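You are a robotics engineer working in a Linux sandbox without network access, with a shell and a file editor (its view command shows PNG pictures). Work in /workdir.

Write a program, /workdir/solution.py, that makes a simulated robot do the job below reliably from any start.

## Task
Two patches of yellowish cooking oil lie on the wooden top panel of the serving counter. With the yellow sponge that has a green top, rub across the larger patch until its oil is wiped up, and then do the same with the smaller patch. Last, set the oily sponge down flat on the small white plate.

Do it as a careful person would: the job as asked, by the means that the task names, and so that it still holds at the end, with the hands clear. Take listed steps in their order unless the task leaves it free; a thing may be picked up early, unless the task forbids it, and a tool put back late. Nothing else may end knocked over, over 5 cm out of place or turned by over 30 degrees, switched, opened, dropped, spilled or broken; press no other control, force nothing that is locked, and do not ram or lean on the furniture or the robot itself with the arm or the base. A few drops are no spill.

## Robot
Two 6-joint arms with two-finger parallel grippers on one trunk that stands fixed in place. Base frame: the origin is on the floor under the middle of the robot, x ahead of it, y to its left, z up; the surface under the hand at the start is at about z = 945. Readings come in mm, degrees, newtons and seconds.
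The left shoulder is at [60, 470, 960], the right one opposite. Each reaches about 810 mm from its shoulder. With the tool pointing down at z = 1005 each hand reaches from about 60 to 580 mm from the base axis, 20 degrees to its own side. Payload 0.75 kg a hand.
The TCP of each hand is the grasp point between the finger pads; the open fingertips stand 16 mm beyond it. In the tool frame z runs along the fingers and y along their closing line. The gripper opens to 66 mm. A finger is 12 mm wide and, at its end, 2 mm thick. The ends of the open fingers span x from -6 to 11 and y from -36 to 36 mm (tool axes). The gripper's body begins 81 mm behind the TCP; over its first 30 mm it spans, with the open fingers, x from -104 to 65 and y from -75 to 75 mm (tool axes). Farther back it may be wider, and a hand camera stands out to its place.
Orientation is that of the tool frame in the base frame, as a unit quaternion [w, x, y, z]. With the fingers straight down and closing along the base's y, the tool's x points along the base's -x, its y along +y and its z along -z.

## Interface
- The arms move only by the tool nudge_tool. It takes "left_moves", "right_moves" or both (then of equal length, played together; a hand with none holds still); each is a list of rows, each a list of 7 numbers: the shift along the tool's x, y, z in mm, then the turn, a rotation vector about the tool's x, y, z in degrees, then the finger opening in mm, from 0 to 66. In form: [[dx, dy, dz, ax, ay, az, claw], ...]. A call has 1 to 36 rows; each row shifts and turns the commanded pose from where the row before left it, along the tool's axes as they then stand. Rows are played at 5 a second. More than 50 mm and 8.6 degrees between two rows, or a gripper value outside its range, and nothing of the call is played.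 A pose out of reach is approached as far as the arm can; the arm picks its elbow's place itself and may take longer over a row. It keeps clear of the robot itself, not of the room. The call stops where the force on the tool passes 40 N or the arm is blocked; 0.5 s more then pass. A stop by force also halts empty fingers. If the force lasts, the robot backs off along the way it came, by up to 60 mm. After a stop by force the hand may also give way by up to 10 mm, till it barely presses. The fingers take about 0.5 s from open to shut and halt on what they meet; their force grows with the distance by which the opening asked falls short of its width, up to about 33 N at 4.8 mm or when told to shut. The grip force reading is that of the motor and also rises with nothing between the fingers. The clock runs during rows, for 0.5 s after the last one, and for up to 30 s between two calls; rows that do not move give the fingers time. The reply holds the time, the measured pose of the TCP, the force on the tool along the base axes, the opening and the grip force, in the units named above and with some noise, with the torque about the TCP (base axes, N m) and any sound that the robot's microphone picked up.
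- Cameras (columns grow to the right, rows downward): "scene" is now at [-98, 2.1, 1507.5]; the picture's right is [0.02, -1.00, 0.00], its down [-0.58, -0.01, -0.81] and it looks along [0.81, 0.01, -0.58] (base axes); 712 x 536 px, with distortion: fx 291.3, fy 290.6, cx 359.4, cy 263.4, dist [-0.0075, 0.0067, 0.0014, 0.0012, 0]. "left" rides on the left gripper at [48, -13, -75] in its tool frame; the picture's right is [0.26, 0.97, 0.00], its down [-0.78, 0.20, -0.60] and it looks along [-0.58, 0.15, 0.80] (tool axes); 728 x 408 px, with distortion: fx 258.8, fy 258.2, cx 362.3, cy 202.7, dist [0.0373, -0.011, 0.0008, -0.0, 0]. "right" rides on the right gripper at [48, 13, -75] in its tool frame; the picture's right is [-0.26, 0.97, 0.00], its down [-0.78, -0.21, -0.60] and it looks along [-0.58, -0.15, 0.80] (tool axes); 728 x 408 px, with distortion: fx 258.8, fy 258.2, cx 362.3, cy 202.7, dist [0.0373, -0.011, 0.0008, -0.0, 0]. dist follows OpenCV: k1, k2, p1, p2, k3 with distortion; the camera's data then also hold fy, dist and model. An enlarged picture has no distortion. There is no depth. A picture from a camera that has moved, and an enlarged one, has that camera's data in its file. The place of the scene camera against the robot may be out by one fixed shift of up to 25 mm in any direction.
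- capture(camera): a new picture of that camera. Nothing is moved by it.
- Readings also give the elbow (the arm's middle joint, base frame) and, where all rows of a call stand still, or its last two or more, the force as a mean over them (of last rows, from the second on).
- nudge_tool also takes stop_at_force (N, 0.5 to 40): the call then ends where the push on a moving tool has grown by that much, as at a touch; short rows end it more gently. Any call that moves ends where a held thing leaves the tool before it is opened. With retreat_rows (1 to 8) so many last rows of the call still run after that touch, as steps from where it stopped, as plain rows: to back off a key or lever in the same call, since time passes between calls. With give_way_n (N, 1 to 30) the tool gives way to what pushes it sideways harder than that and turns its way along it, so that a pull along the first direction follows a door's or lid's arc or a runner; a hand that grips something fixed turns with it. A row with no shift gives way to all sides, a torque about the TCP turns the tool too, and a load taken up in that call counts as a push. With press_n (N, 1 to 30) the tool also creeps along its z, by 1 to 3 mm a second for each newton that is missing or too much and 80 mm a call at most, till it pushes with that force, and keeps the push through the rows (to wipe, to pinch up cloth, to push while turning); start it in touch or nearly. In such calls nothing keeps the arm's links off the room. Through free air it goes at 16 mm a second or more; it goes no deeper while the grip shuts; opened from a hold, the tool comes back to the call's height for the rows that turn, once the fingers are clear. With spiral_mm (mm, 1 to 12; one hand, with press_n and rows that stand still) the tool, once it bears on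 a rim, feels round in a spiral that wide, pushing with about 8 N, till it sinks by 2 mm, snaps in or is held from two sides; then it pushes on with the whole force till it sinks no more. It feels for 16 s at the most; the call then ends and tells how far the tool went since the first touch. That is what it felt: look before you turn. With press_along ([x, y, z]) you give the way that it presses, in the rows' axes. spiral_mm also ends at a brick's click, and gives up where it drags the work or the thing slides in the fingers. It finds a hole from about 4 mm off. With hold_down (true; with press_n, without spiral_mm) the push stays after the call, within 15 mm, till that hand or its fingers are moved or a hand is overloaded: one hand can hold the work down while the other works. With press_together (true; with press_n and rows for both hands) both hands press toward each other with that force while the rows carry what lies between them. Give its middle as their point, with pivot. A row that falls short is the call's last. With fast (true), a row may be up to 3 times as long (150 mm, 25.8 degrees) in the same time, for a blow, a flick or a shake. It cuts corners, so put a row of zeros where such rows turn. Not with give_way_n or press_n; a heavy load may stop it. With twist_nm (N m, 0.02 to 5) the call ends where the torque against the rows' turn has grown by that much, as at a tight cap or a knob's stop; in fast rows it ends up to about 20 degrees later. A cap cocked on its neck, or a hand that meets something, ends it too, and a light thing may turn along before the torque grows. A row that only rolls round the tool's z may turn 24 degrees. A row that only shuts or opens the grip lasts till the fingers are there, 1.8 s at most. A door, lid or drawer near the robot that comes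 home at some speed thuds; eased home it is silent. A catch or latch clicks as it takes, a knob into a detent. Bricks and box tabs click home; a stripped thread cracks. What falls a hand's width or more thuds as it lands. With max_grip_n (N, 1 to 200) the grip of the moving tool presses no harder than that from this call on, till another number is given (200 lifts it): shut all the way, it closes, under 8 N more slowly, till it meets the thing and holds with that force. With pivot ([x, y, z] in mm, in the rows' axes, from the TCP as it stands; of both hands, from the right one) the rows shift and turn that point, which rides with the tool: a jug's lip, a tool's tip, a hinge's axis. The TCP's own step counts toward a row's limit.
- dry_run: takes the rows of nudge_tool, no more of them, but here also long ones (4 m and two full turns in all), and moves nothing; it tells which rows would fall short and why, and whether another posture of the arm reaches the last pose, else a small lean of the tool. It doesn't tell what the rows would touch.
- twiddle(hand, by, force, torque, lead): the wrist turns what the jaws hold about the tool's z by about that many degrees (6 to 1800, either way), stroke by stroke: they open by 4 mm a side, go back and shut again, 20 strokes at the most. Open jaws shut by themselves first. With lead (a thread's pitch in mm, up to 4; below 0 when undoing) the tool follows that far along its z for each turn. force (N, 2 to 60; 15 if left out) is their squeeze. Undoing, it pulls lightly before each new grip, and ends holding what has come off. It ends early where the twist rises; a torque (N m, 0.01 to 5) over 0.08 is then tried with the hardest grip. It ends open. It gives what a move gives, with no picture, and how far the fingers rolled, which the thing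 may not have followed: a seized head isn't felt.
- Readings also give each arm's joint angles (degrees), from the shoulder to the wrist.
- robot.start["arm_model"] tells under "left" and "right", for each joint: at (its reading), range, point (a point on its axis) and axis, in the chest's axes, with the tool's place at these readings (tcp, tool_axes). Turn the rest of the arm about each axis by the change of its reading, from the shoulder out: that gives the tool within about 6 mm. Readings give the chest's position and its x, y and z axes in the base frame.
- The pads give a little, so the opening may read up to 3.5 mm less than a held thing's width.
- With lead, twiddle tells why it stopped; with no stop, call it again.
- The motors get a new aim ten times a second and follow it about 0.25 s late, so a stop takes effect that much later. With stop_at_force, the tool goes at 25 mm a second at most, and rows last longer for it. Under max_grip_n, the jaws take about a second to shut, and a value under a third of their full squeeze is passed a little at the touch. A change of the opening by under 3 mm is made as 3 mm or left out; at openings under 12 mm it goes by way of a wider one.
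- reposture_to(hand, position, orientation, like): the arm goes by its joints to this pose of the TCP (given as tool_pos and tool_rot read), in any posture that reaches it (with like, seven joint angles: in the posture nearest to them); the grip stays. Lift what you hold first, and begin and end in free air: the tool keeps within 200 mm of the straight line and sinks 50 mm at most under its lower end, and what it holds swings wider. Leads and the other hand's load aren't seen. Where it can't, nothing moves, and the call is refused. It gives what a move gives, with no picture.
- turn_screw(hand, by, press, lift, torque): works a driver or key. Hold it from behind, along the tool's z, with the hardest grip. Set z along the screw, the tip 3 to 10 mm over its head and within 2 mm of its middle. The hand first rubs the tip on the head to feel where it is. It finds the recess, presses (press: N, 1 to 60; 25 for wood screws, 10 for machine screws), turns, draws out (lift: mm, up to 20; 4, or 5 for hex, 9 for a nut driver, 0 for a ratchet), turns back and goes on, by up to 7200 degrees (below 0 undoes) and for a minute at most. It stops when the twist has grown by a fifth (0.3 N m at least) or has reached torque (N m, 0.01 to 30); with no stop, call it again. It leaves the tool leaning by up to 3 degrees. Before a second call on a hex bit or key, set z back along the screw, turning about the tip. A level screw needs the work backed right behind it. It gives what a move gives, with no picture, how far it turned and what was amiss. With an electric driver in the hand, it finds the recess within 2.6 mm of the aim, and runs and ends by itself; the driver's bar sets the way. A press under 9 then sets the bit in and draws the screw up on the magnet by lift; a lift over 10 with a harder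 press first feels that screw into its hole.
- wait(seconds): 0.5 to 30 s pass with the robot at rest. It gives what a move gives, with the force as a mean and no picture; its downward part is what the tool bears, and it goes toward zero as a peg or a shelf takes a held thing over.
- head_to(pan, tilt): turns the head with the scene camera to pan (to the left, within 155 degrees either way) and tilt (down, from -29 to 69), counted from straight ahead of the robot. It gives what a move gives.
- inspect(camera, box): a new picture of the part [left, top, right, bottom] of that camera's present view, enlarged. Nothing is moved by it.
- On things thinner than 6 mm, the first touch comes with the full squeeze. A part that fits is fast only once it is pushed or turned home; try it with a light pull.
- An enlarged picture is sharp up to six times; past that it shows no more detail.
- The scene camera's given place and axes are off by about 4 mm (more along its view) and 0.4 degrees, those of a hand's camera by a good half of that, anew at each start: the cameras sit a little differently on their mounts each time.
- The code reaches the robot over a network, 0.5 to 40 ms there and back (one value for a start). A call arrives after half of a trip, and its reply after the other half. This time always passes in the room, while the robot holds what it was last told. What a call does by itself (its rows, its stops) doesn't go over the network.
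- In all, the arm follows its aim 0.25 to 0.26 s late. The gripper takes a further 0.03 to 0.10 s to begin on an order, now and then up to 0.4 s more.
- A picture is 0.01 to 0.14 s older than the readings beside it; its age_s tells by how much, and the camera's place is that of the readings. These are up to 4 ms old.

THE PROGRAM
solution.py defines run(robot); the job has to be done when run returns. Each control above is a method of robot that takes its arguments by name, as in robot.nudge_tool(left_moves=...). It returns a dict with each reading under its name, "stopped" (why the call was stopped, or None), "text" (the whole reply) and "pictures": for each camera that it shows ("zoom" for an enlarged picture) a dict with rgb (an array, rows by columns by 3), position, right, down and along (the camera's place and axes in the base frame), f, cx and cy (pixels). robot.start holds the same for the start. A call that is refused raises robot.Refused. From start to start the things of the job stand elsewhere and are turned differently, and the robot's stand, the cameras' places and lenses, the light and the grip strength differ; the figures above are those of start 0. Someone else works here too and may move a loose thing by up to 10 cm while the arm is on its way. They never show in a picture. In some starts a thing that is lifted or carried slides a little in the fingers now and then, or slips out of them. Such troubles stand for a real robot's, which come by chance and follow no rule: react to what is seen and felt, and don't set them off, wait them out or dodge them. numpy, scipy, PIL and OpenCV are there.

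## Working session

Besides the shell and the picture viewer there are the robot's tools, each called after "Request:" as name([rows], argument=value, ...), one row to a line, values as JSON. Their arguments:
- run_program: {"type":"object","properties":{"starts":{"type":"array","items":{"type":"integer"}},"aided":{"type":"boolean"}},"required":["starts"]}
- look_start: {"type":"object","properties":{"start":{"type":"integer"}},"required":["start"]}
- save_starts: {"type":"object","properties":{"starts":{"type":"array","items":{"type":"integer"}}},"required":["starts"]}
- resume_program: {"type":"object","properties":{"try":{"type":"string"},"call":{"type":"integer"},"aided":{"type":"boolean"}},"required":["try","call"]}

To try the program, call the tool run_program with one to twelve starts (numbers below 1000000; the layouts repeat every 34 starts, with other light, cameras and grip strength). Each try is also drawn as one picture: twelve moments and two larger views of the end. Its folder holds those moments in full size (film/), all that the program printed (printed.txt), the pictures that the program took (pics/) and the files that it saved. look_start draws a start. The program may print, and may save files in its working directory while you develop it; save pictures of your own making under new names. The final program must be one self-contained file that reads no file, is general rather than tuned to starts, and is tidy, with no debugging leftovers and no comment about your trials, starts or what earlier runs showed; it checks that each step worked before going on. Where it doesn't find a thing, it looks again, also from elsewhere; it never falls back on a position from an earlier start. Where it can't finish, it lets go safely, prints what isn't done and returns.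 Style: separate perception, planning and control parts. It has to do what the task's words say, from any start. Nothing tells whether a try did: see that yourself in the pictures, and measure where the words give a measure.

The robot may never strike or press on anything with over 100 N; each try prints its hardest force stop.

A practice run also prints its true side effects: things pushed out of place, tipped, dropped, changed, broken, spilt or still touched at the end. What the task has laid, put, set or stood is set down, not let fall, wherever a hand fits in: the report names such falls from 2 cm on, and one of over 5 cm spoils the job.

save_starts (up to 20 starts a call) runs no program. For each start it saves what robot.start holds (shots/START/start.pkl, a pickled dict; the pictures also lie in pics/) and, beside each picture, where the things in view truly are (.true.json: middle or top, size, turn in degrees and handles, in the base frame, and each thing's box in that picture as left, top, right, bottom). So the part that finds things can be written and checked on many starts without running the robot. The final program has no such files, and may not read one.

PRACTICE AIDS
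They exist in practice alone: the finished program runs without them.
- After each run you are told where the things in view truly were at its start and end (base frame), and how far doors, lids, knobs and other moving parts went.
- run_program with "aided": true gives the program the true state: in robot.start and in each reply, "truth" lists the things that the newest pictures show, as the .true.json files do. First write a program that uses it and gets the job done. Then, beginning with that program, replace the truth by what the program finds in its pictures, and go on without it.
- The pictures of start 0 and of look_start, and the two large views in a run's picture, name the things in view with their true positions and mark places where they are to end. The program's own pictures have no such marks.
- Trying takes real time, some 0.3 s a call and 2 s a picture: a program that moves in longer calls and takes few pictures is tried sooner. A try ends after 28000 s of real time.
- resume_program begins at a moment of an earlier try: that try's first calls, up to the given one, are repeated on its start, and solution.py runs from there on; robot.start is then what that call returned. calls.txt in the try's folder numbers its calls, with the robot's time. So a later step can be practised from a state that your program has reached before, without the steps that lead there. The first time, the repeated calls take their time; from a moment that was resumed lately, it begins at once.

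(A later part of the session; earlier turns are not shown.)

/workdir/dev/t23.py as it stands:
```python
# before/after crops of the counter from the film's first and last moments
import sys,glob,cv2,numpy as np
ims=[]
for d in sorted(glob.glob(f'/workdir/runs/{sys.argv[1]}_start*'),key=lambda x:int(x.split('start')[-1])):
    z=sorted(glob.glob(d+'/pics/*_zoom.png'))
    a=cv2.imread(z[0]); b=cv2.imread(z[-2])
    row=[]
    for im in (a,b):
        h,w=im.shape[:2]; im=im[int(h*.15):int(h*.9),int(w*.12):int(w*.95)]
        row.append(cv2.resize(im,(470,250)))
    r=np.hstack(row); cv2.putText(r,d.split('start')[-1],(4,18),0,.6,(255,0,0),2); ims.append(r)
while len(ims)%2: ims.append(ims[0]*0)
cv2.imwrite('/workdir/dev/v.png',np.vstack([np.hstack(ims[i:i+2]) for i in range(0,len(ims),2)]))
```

Request:
run_program(starts=[796234,118722,690671,172350,168366,141725,313888,371537,770038,135501,968899,618870])

```text
start 796234: the program ran to its end; ended at 239 s after 175 calls; force stops 0; side effects: none; picture: runs/048_start796234/film.png
truly, at the start (base frame, mm): sponge middle [298.0, 247.0, 961.0]; small tea plate middle [558.0, 105.0, 955.0], turned -129.0 degrees; nail brush middle [500.0, -300.0, 962.0], turned -90.0 degrees
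truly, at the end (base frame, mm): sponge middle [555.0, 104.0, 967.0]; small tea plate middle [558.0, 105.0, 955.0], turned -129.0 degrees; nail brush middle [500.0, -300.0, 962.0], turned -90.0 degrees
done: wipe up the larger patch
done: wipe up the smaller patch
done: set the sponge down on the plate

start 118722: the program ran to its end; ended at 200 s after 147 calls; force stops 0; side effects: none; picture: runs/048_start118722/film.png
truly, at the start (base frame, mm): sponge middle [328.0, 217.0, 961.0]; small tea plate middle [533.0, 28.0, 955.0], turned 124.0 degrees; nail brush middle [500.0, -300.0, 962.0], turned -90.0 degrees
truly, at the end (base frame, mm): sponge middle [529.0, 29.0, 967.0]; small tea plate middle [533.0, 28.0, 955.0], turned 124.0 degrees; nail brush middle [500.0, -300.0, 962.0], turned -90.0 degrees
done: wipe up the larger patch
done: wipe up the smaller patch
done: set the sponge down on the plate

start 690671: the program ran to its end; ended at 263 s after 222 calls; force stops 0; side effects: none; picture: runs/048_start690671/film.png
truly, at the start (base frame, mm): sponge middle [364.0, -6.0, 961.0]; small tea plate middle [561.0, -34.0, 955.0], turned -23.0 degrees; nail brush middle [550.0, -450.0, 962.0], turned -90.0 degrees
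truly, at the end (base frame, mm): sponge middle [559.0, -35.0, 967.0]; small tea plate middle [561.0, -34.0, 955.0], turned -23.0 degrees; nail brush middle [550.0, -450.0, 962.0], turned -90.0 degrees
done: wipe up the larger patch
done: wipe up the smaller patch
done: set the sponge down on the plate

start 172350: the program ran to its end; ended at 260 s after 202 calls; force stops 0; side effects: none; picture: runs/048_start172350/film.png
truly, at the start (base frame, mm): sponge middle [460.0, -29.0, 961.0]; small tea plate middle [556.0, -229.0, 955.0], turned -112.0 degrees; nail brush middle [500.0, -500.0, 962.0], turned -90.0 degrees
truly, at the end (base frame, mm): sponge middle [559.0, -228.0, 967.0]; small tea plate middle [556.0, -229.0, 955.0], turned -112.0 degrees; nail brush middle [500.0, -500.0, 962.0], turned -90.0 degrees
done: wipe up the larger patch
done: wipe up the smaller patch
done: set the sponge down on the plate

start 168366: the program ran to its end; ended at 227 s after 163 calls; force stops 0; side effects: none; picture: runs/048_start168366/film.png
truly, at the start (base frame, mm): sponge middle [503.0, 188.0, 961.0]; small tea plate middle [714.0, 130.0, 955.0], turned -125.0 degrees; nail brush middle [650.0, -250.0, 962.0], turned -90.0 degrees
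truly, at the end (base frame, mm): sponge middle [717.0, 129.0, 967.0]; small tea plate middle [714.0, 130.0, 955.0], turned -124.0 degrees
done: wipe up the larger patch
done: wipe up the smaller patch
done: set the sponge down on the plate

start 141725: the program ran to its end; ended at 288 s after 261 calls; force stops 0; side effects: none; picture: runs/048_start141725/film.png
truly, at the start (base frame, mm): sponge middle [373.0, 66.0, 961.0]; small tea plate middle [596.0, -177.0, 955.0], turned 45.0 degrees; nail brush middle [550.0, -500.0, 962.0], turned -90.0 degrees
truly, at the end (base frame, mm): sponge middle [597.0, -184.0, 967.0]; small tea plate middle [596.0, -177.0, 955.0], turned 45.0 degrees; nail brush middle [550.0, -500.0, 962.0], turned -90.0 degrees
done: wipe up the larger patch
done: wipe up the smaller patch
done: set the sponge down on the plate

start 313888: the program ran to its end; ended at 226 s after 181 calls; force stops 0; side effects: none; picture: runs/048_start313888/film.png
truly, at the start (base frame, mm): sponge middle [356.0, 199.0, 961.0]; small tea plate middle [543.0, -51.0, 955.0], turned -113.0 degrees; nail brush middle [500.0, -300.0, 962.0], turned -90.0 degrees
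truly, at the end (base frame, mm): sponge middle [537.0, -46.0, 967.0]; small tea plate middle [543.0, -51.0, 955.0], turned -113.0 degrees; nail brush middle [500.0, -300.0, 962.0], turned -90.0 degrees
done: wipe up the larger patch
done: wipe up the smaller patch
done: set the sponge down on the plate

start 371537: the program ran to its end; ended at 223 s after 164 calls; force stops 0; side effects: none; picture: runs/048_start371537/film.png
truly, at the start (base frame, mm): sponge middle [311.0, 168.0, 961.0]; small tea plate middle [543.0, -202.0, 955.0], turned -165.0 degrees; nail brush middle [500.0, -400.0, 962.0], turned -90.0 degrees
truly, at the end (base frame, mm): sponge middle [536.0, -203.0, 967.0]; small tea plate middle [543.0, -202.0, 955.0], turned -165.0 degrees; nail brush middle [500.0, -400.0, 962.0], turned -90.0 degrees
done: wipe up the larger patch
done: wipe up the smaller patch
done: set the sponge down on the plate

start 770038: the program ran to its end; ended at 229 s after 168 calls; force stops 0; side effects: none; picture: runs/048_start770038/film.png
truly, at the start (base frame, mm): sponge middle [306.0, 124.0, 961.0]; small tea plate middle [593.0, -16.0, 955.0], turned -44.0 degrees; nail brush middle [500.0, -400.0, 962.0], turned -90.0 degrees
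truly, at the end (base frame, mm): sponge middle [591.0, -12.0, 967.0]; small tea plate middle [593.0, -16.0, 955.0], turned -44.0 degrees; nail brush middle [500.0, -400.0, 962.0], turned -90.0 degrees
done: wipe up the larger patch
done: wipe up the smaller patch
done: set the sponge down on the plate

start 135501: the program ran to its end; ended at 208 s after 146 calls; force stops 0; side effects: none; picture: runs/048_start135501/film.png
truly, at the start (base frame, mm): sponge middle [391.0, 79.0, 961.0]; small tea plate middle [682.0, -154.0, 955.0], turned 178.0 degrees; nail brush middle [600.0, -400.0, 962.0], turned -90.0 degrees
truly, at the end (base frame, mm): sponge middle [684.0, -155.0, 967.0]; small tea plate middle [682.0, -154.0, 955.0], turned 178.0 degrees; nail brush middle [600.0, -400.0, 962.0], turned -90.0 degrees
done: wipe up the larger patch
done: wipe up the smaller patch
done: set the sponge down on the plate

start 968899: the program ran to its end; ended at 267 s after 215 calls; force stops 0; side effects: none; picture: runs/048_start968899/film.png
truly, at the start (base frame, mm): sponge middle [394.0, 71.0, 961.0]; small tea plate middle [513.0, -249.0, 955.0], turned 110.0 degrees; nail brush middle [500.0, -450.0, 962.0], turned -90.0 degrees
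truly, at the end (base frame, mm): sponge middle [511.0, -252.0, 967.0]; small tea plate middle [513.0, -249.0, 955.0], turned 110.0 degrees; nail brush middle [500.0, -450.0, 962.0], turned -90.0 degrees
done: wipe up the larger patch
done: wipe up the smaller patch
done: set the sponge down on the plate

start 618870: the program ran to its end; ended at 257 s after 199 calls; force stops 0; side effects: none; picture: runs/048_start618870/film.png
truly, at the start (base frame, mm): sponge middle [395.0, 138.0, 961.0]; small tea plate middle [565.0, 62.0, 955.0], turned 119.0 degrees; nail brush middle [550.0, -350.0, 962.0], turned -90.0 degrees
truly, at the end (base frame, mm): sponge middle [565.0, 65.0, 967.0]; small tea plate middle [565.0, 62.0, 955.0], turned 119.0 degrees; nail brush middle [550.0, -350.0, 962.0], turned -90.0 degrees
done: wipe up the larger patch
done: wipe up the smaller patch
done: set the sponge down on the plate
```

Request:
run_program(starts=[465514,592804,760391,319624,680347,362314,815381,429717,658817,107126,840064,196679])

```text
start 465514: the program ran to its end; ended at 216 s after 153 calls; force stops 0; side effects: none; picture: runs/049_start465514/film.png
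truly, at the start (base frame, mm): sponge middle [347.0, 10.0, 961.0]; small tea plate middle [570.0, -167.0, 955.0], turned 105.0 degrees; nail brush middle [550.0, -450.0, 962.0], turned -90.0 degrees
truly, at the end (base frame, mm): sponge middle [567.0, -173.0, 967.0]; small tea plate middle [570.0, -167.0, 955.0], turned 105.0 degrees; nail brush middle [550.0, -450.0, 962.0], turned -90.0 degrees
done: wipe up the larger patch
done: wipe up the smaller patch
done: set the sponge down on the plate

start 592804: the program ran to its end; ended at 261 s after 200 calls; force stops 0; side effects: none; picture: runs/049_start592804/film.png
truly, at the start (base frame, mm): sponge middle [388.0, 164.0, 961.0]; small tea plate middle [556.0, 15.0, 955.0], turned 88.0 degrees; nail brush middle [500.0, -400.0, 962.0], turned -90.0 degrees
truly, at the end (base frame, mm): sponge middle [557.0, 18.0, 967.0]; small tea plate middle [556.0, 15.0, 955.0], turned 88.0 degrees; nail brush middle [500.0, -400.0, 962.0], turned -90.0 degrees
done: wipe up the larger patch
done: wipe up the smaller patch
done: set the sponge down on the plate

start 760391: the program ran to its end; ended at 220 s after 153 calls; force stops 0; side effects: none; picture: runs/049_start760391/film.png
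truly, at the start (base frame, mm): sponge middle [469.0, 272.0, 961.0]; small tea plate middle [644.0, -23.0, 955.0], turned -88.0 degrees; nail brush middle [650.0, -250.0, 962.0], turned -90.0 degrees
truly, at the end (base frame, mm): sponge middle [638.0, -25.0, 967.0]; small tea plate middle [644.0, -23.0, 955.0], turned -88.0 degrees
done: wipe up the larger patch
done: wipe up the smaller patch
done: set the sponge down on the plate

start 319624: the program ran to its end; ended at 227 s after 179 calls; force stops 0; side effects: none; picture: runs/049_start319624/film.png
truly, at the start (base frame, mm): sponge middle [356.0, 208.0, 961.0]; small tea plate middle [489.0, -66.0, 955.0], turned 10.0 degrees; nail brush middle [500.0, -300.0, 962.0], turned -90.0 degrees
truly, at the end (base frame, mm): sponge middle [486.0, -66.0, 967.0]; small tea plate middle [489.0, -66.0, 955.0], turned 10.0 degrees; nail brush middle [500.0, -300.0, 962.0], turned -90.0 degrees
done: wipe up the larger patch
done: wipe up the smaller patch
done: set the sponge down on the plate

start 680347: the program ran to its end; ended at 269 s after 207 calls; force stops 0; side effects: none; picture: runs/049_start680347/film.png
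truly, at the start (base frame, mm): sponge middle [479.0, 190.0, 961.0]; small tea plate middle [604.0, 16.0, 955.0], turned 16.0 degrees; nail brush middle [550.0, -350.0, 962.0], turned -90.0 degrees
truly, at the end (base frame, mm): sponge middle [607.0, 15.0, 967.0]; small tea plate middle [604.0, 16.0, 955.0], turned 16.0 degrees; nail brush middle [550.0, -350.0, 962.0], turned -90.0 degrees
done: wipe up the larger patch
done: wipe up the smaller patch
done: set the sponge down on the plate

start 362314: the program ran to its end; ended at 204 s after 146 calls; force stops 0; side effects: none; picture: runs/049_start362314/film.png
truly, at the start (base frame, mm): sponge middle [394.0, -26.0, 961.0]; small tea plate middle [571.0, -264.0, 955.0], turned -73.0 degrees; nail brush middle [500.0, -500.0, 962.0], turned -90.0 degrees
truly, at the end (base frame, mm): sponge middle [580.0, -267.0, 968.0]; small tea plate middle [571.0, -264.0, 955.0], turned -73.0 degrees; nail brush middle [500.0, -500.0, 962.0], turned -90.0 degrees
done: wipe up the larger patch
done: wipe up the smaller patch
done: set the sponge down on the plate

start 815381: the program ran to its end; ended at 252 s after 220 calls; force stops 0; side effects: none; picture: runs/049_start815381/film.png
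truly, at the start (base frame, mm): sponge middle [415.0, 59.0, 961.0]; small tea plate middle [610.0, -248.0, 955.0], turned 158.0 degrees; nail brush middle [550.0, -500.0, 962.0], turned -90.0 degrees
truly, at the end (base frame, mm): sponge middle [614.0, -250.0, 967.0]; small tea plate middle [610.0, -248.0, 955.0], turned 158.0 degrees; nail brush middle [550.0, -500.0, 962.0], turned -90.0 degrees
done: wipe up the larger patch
done: wipe up the smaller patch
done: set the sponge down on the plate

start 429717: the program ran to its end; ended at 271 s after 213 calls; force stops 0; side effects: none; picture: runs/049_start429717/film.png
truly, at the start (base frame, mm): sponge middle [413.0, 93.0, 961.0]; small tea plate middle [565.0, -38.0, 955.0], turned -92.0 degrees; nail brush middle [500.0, -450.0, 962.0], turned -90.0 degrees
truly, at the end (base frame, mm): sponge middle [571.0, -44.0, 967.0]; small tea plate middle [565.0, -38.0, 955.0], turned -92.0 degrees; nail brush middle [500.0, -450.0, 962.0], turned -90.0 degrees
done: wipe up the larger patch
done: wipe up the smaller patch
done: set the sponge down on the plate

start 658817: the program ran to its end; ended at 232 s after 175 calls; force stops 0; side effects: none; picture: runs/049_start658817/film.png
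truly, at the start (base frame, mm): sponge middle [379.0, 91.0, 961.0]; small tea plate middle [608.0, -189.0, 955.0], turned -174.0 degrees; nail brush middle [550.0, -400.0, 962.0], turned -90.0 degrees
truly, at the end (base frame, mm): sponge middle [603.0, -190.0, 967.0]; small tea plate middle [608.0, -189.0, 955.0], turned -174.0 degrees; nail brush middle [550.0, -400.0, 962.0], turned -90.0 degrees
done: wipe up the larger patch
done: wipe up the smaller patch
done: set the sponge down on the plate

start 107126: the program ran to its end; ended at 233 s after 180 calls; force stops 0; side effects: none; picture: runs/049_start107126/film.png
truly, at the start (base frame, mm): sponge middle [504.0, 268.0, 961.0]; small tea plate middle [701.0, 130.0, 955.0], turned 162.0 degrees; nail brush middle [650.0, -250.0, 962.0], turned -90.0 degrees
truly, at the end (base frame, mm): sponge middle [695.0, 128.0, 967.0]; small tea plate middle [701.0, 130.0, 955.0], turned 162.0 degrees
done: wipe up the larger patch
done: wipe up the smaller patch
done: set the sponge down on the plate

start 840064: the program ran to its end; ended at 246 s after 196 calls; force stops 0; side effects: none; picture: runs/049_start840064/film.png
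truly, at the start (base frame, mm): sponge middle [504.0, 268.0, 961.0]; small tea plate middle [701.0, 130.0, 955.0], turned 162.0 degrees
truly, at the end (base frame, mm): sponge middle [695.0, 128.0, 967.0]; small tea plate middle [701.0, 130.0, 955.0], turned 162.0 degrees
done: wipe up the larger patch
done: wipe up the smaller patch
done: set the sponge down on the plate

start 196679: the program ran to its end; ended at 264 s after 212 calls; force stops 0; side effects: none; picture: runs/049_start196679/film.png
truly, at the start (base frame, mm): sponge middle [556.0, 53.0, 961.0]; small tea plate middle [702.0, -114.0, 955.0], turned 171.0 degrees; nail brush middle [600.0, -400.0, 962.0], turned -90.0 degrees
truly, at the end (base frame, mm): sponge middle [701.0, -118.0, 967.0]; small tea plate middle [702.0, -114.0, 955.0], turned 171.0 degrees; nail brush middle [600.0, -400.0, 962.0], turned -90.0 degrees
done: wipe up the larger patch
done: wipe up the smaller patch
done: set the sponge down on the plate
```

```bash
cd /workdir/dev; python3 t23.py 048; cp v.png v48.png; python3 t23.py 049; cp v.png v49.png; md5sum ../solution.py ../runs/049_start196679/solution.py ../runs/047_start5016/solution.py; cat ../runs/04[789]_start*/printed.txt | sort | uniq -c
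```

```text
549be0eb354444855c0b5771b51b44fd  ../solution.py
549be0eb354444855c0b5771b51b44fd  ../runs/049_start196679/solution.py
549be0eb354444855c0b5771b51b44fd  ../runs/047_start5016/solution.py
     36 done: set the sponge down on the plate
     36 done: wipe up the larger patch
     36 done: wipe up the smaller patch
```

View /workdir/dev/v48.png

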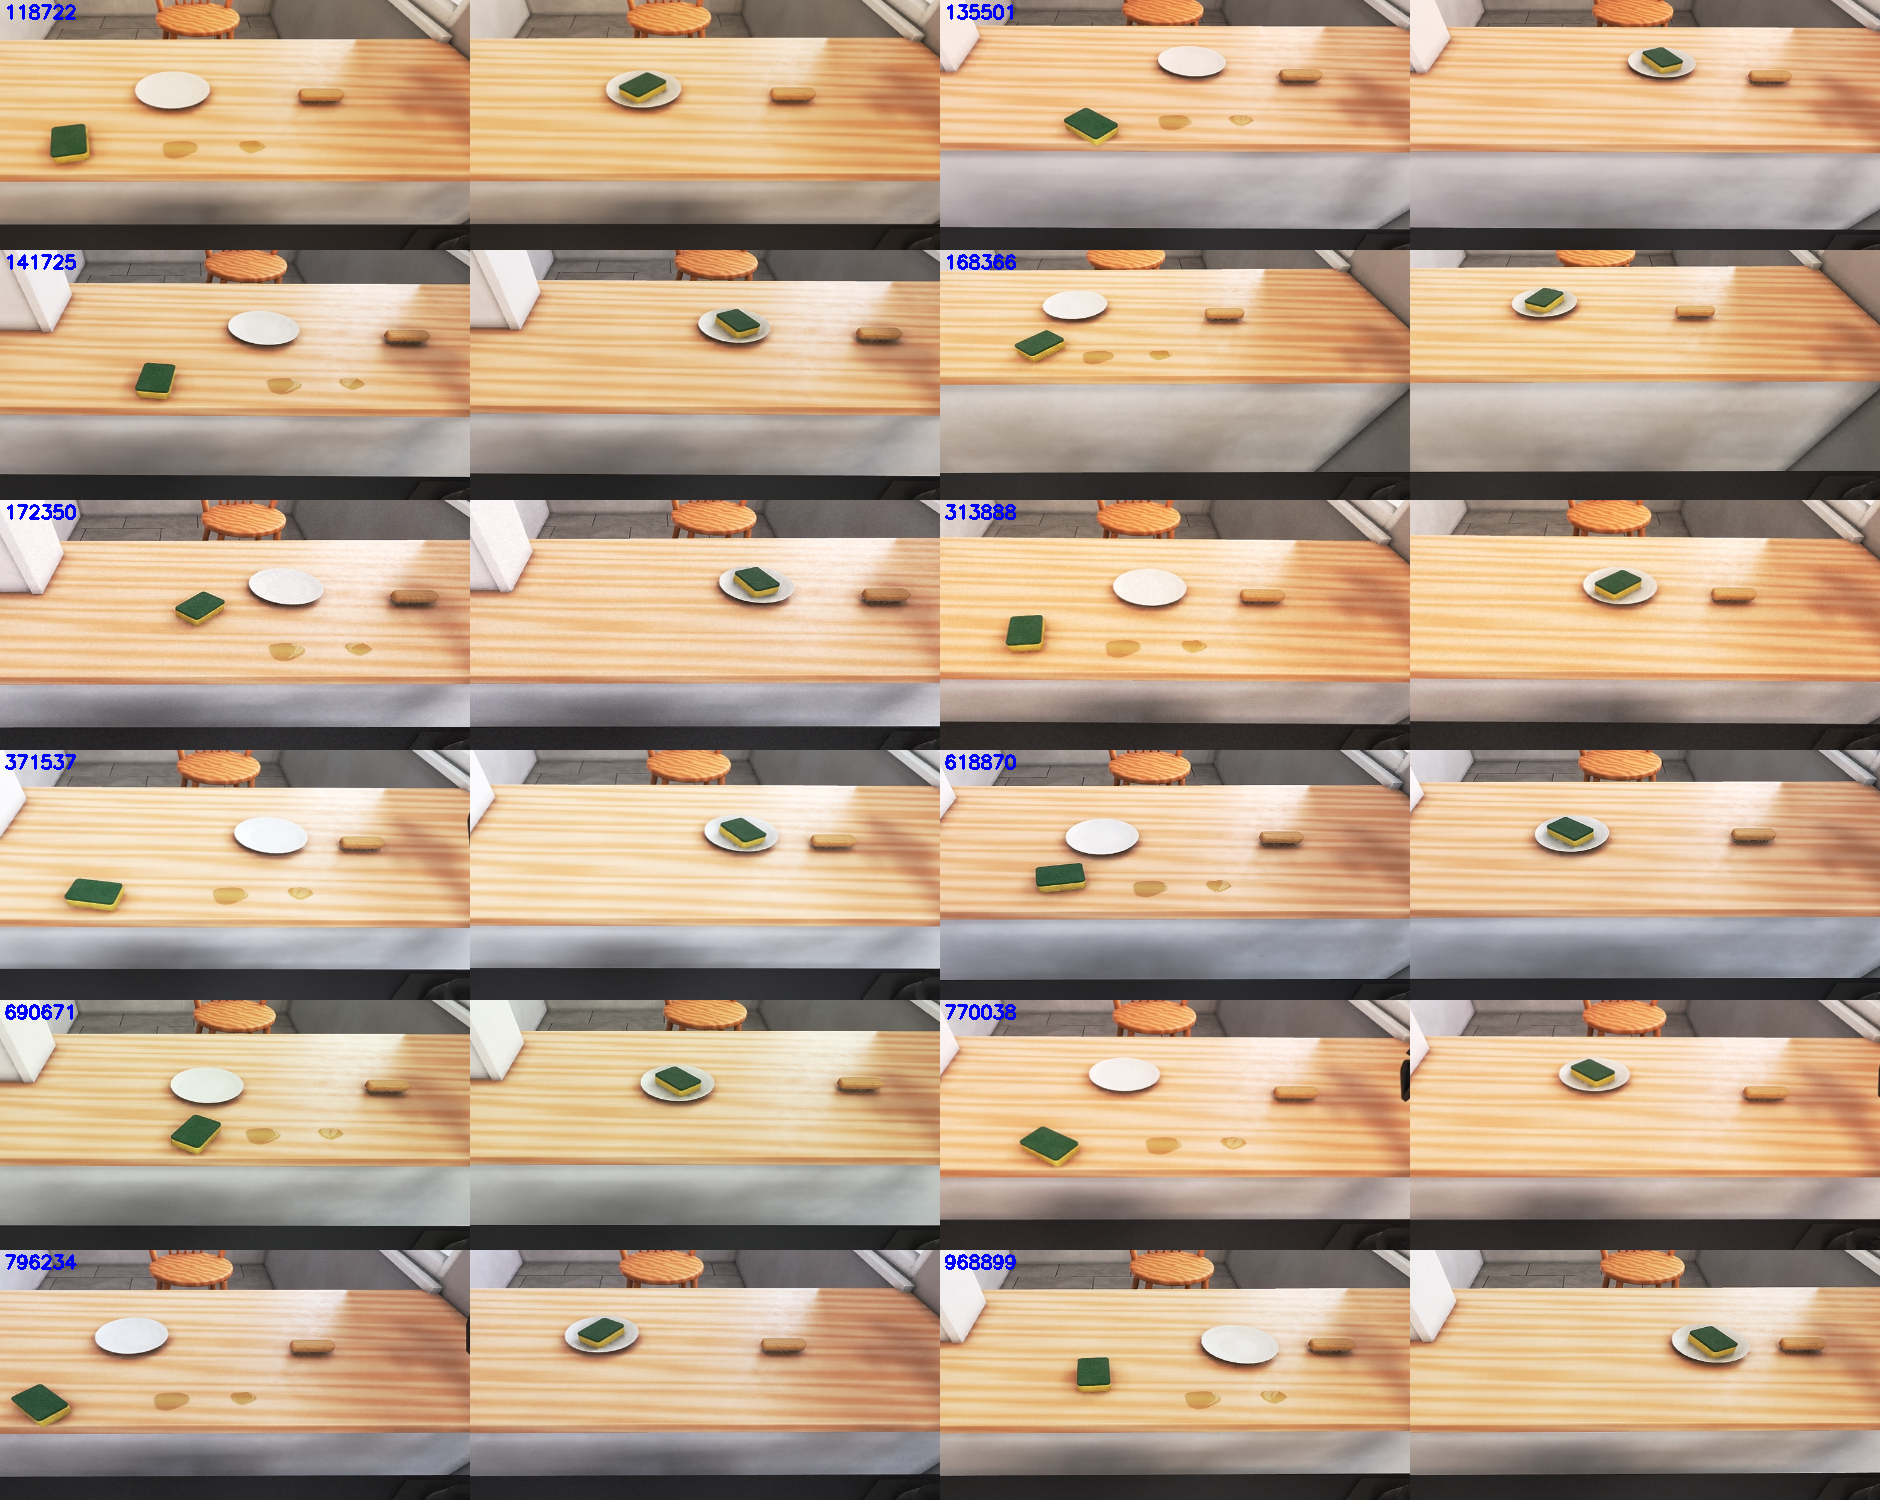

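View /workdir/dev/v49.png

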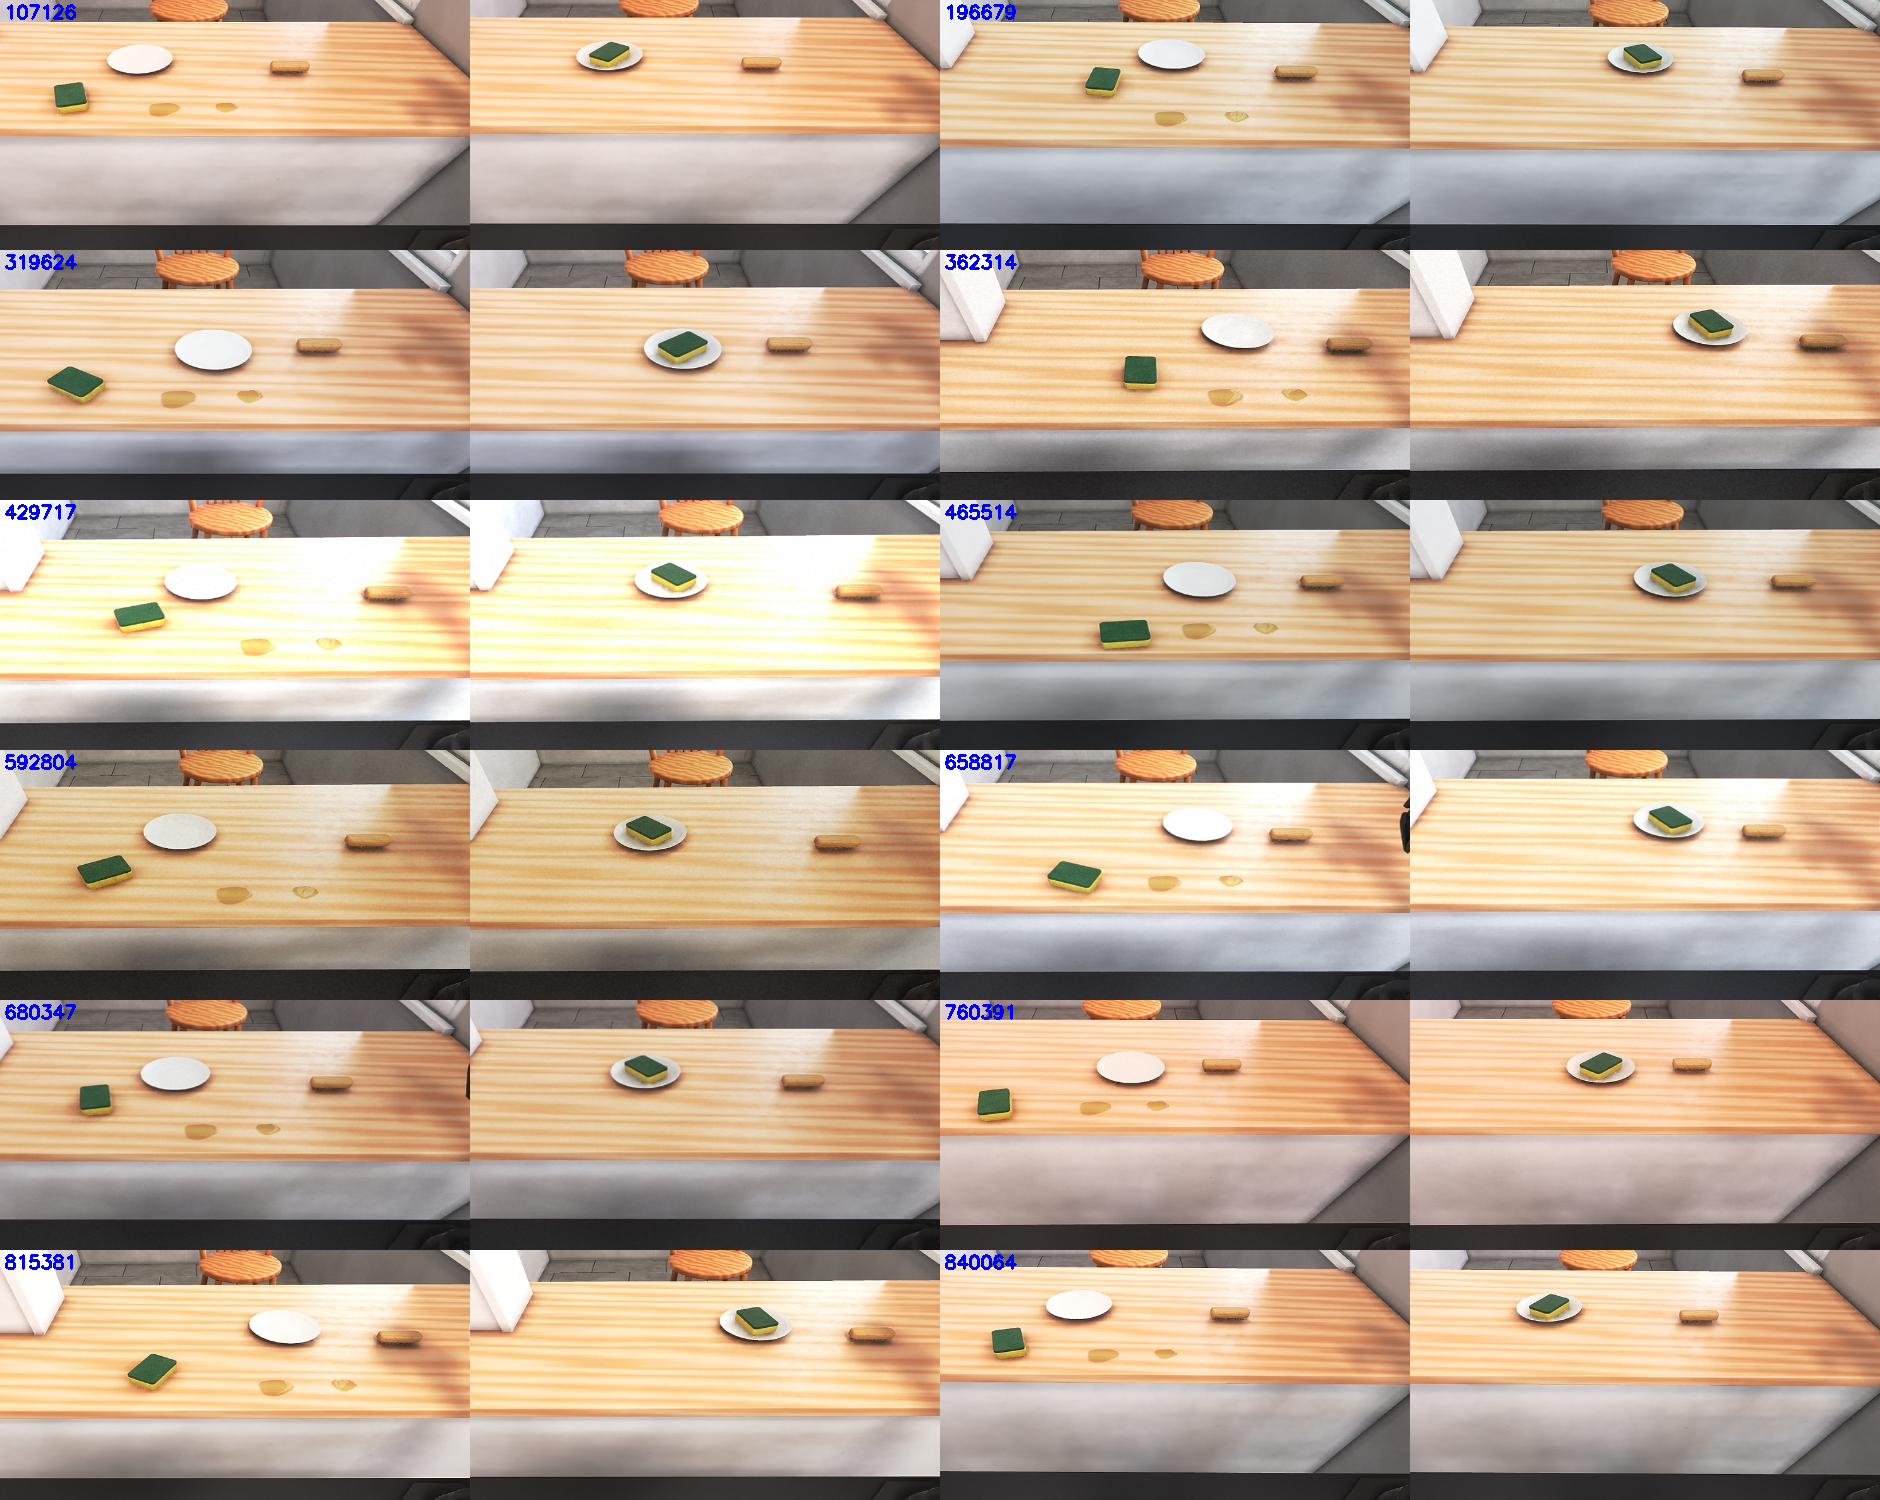

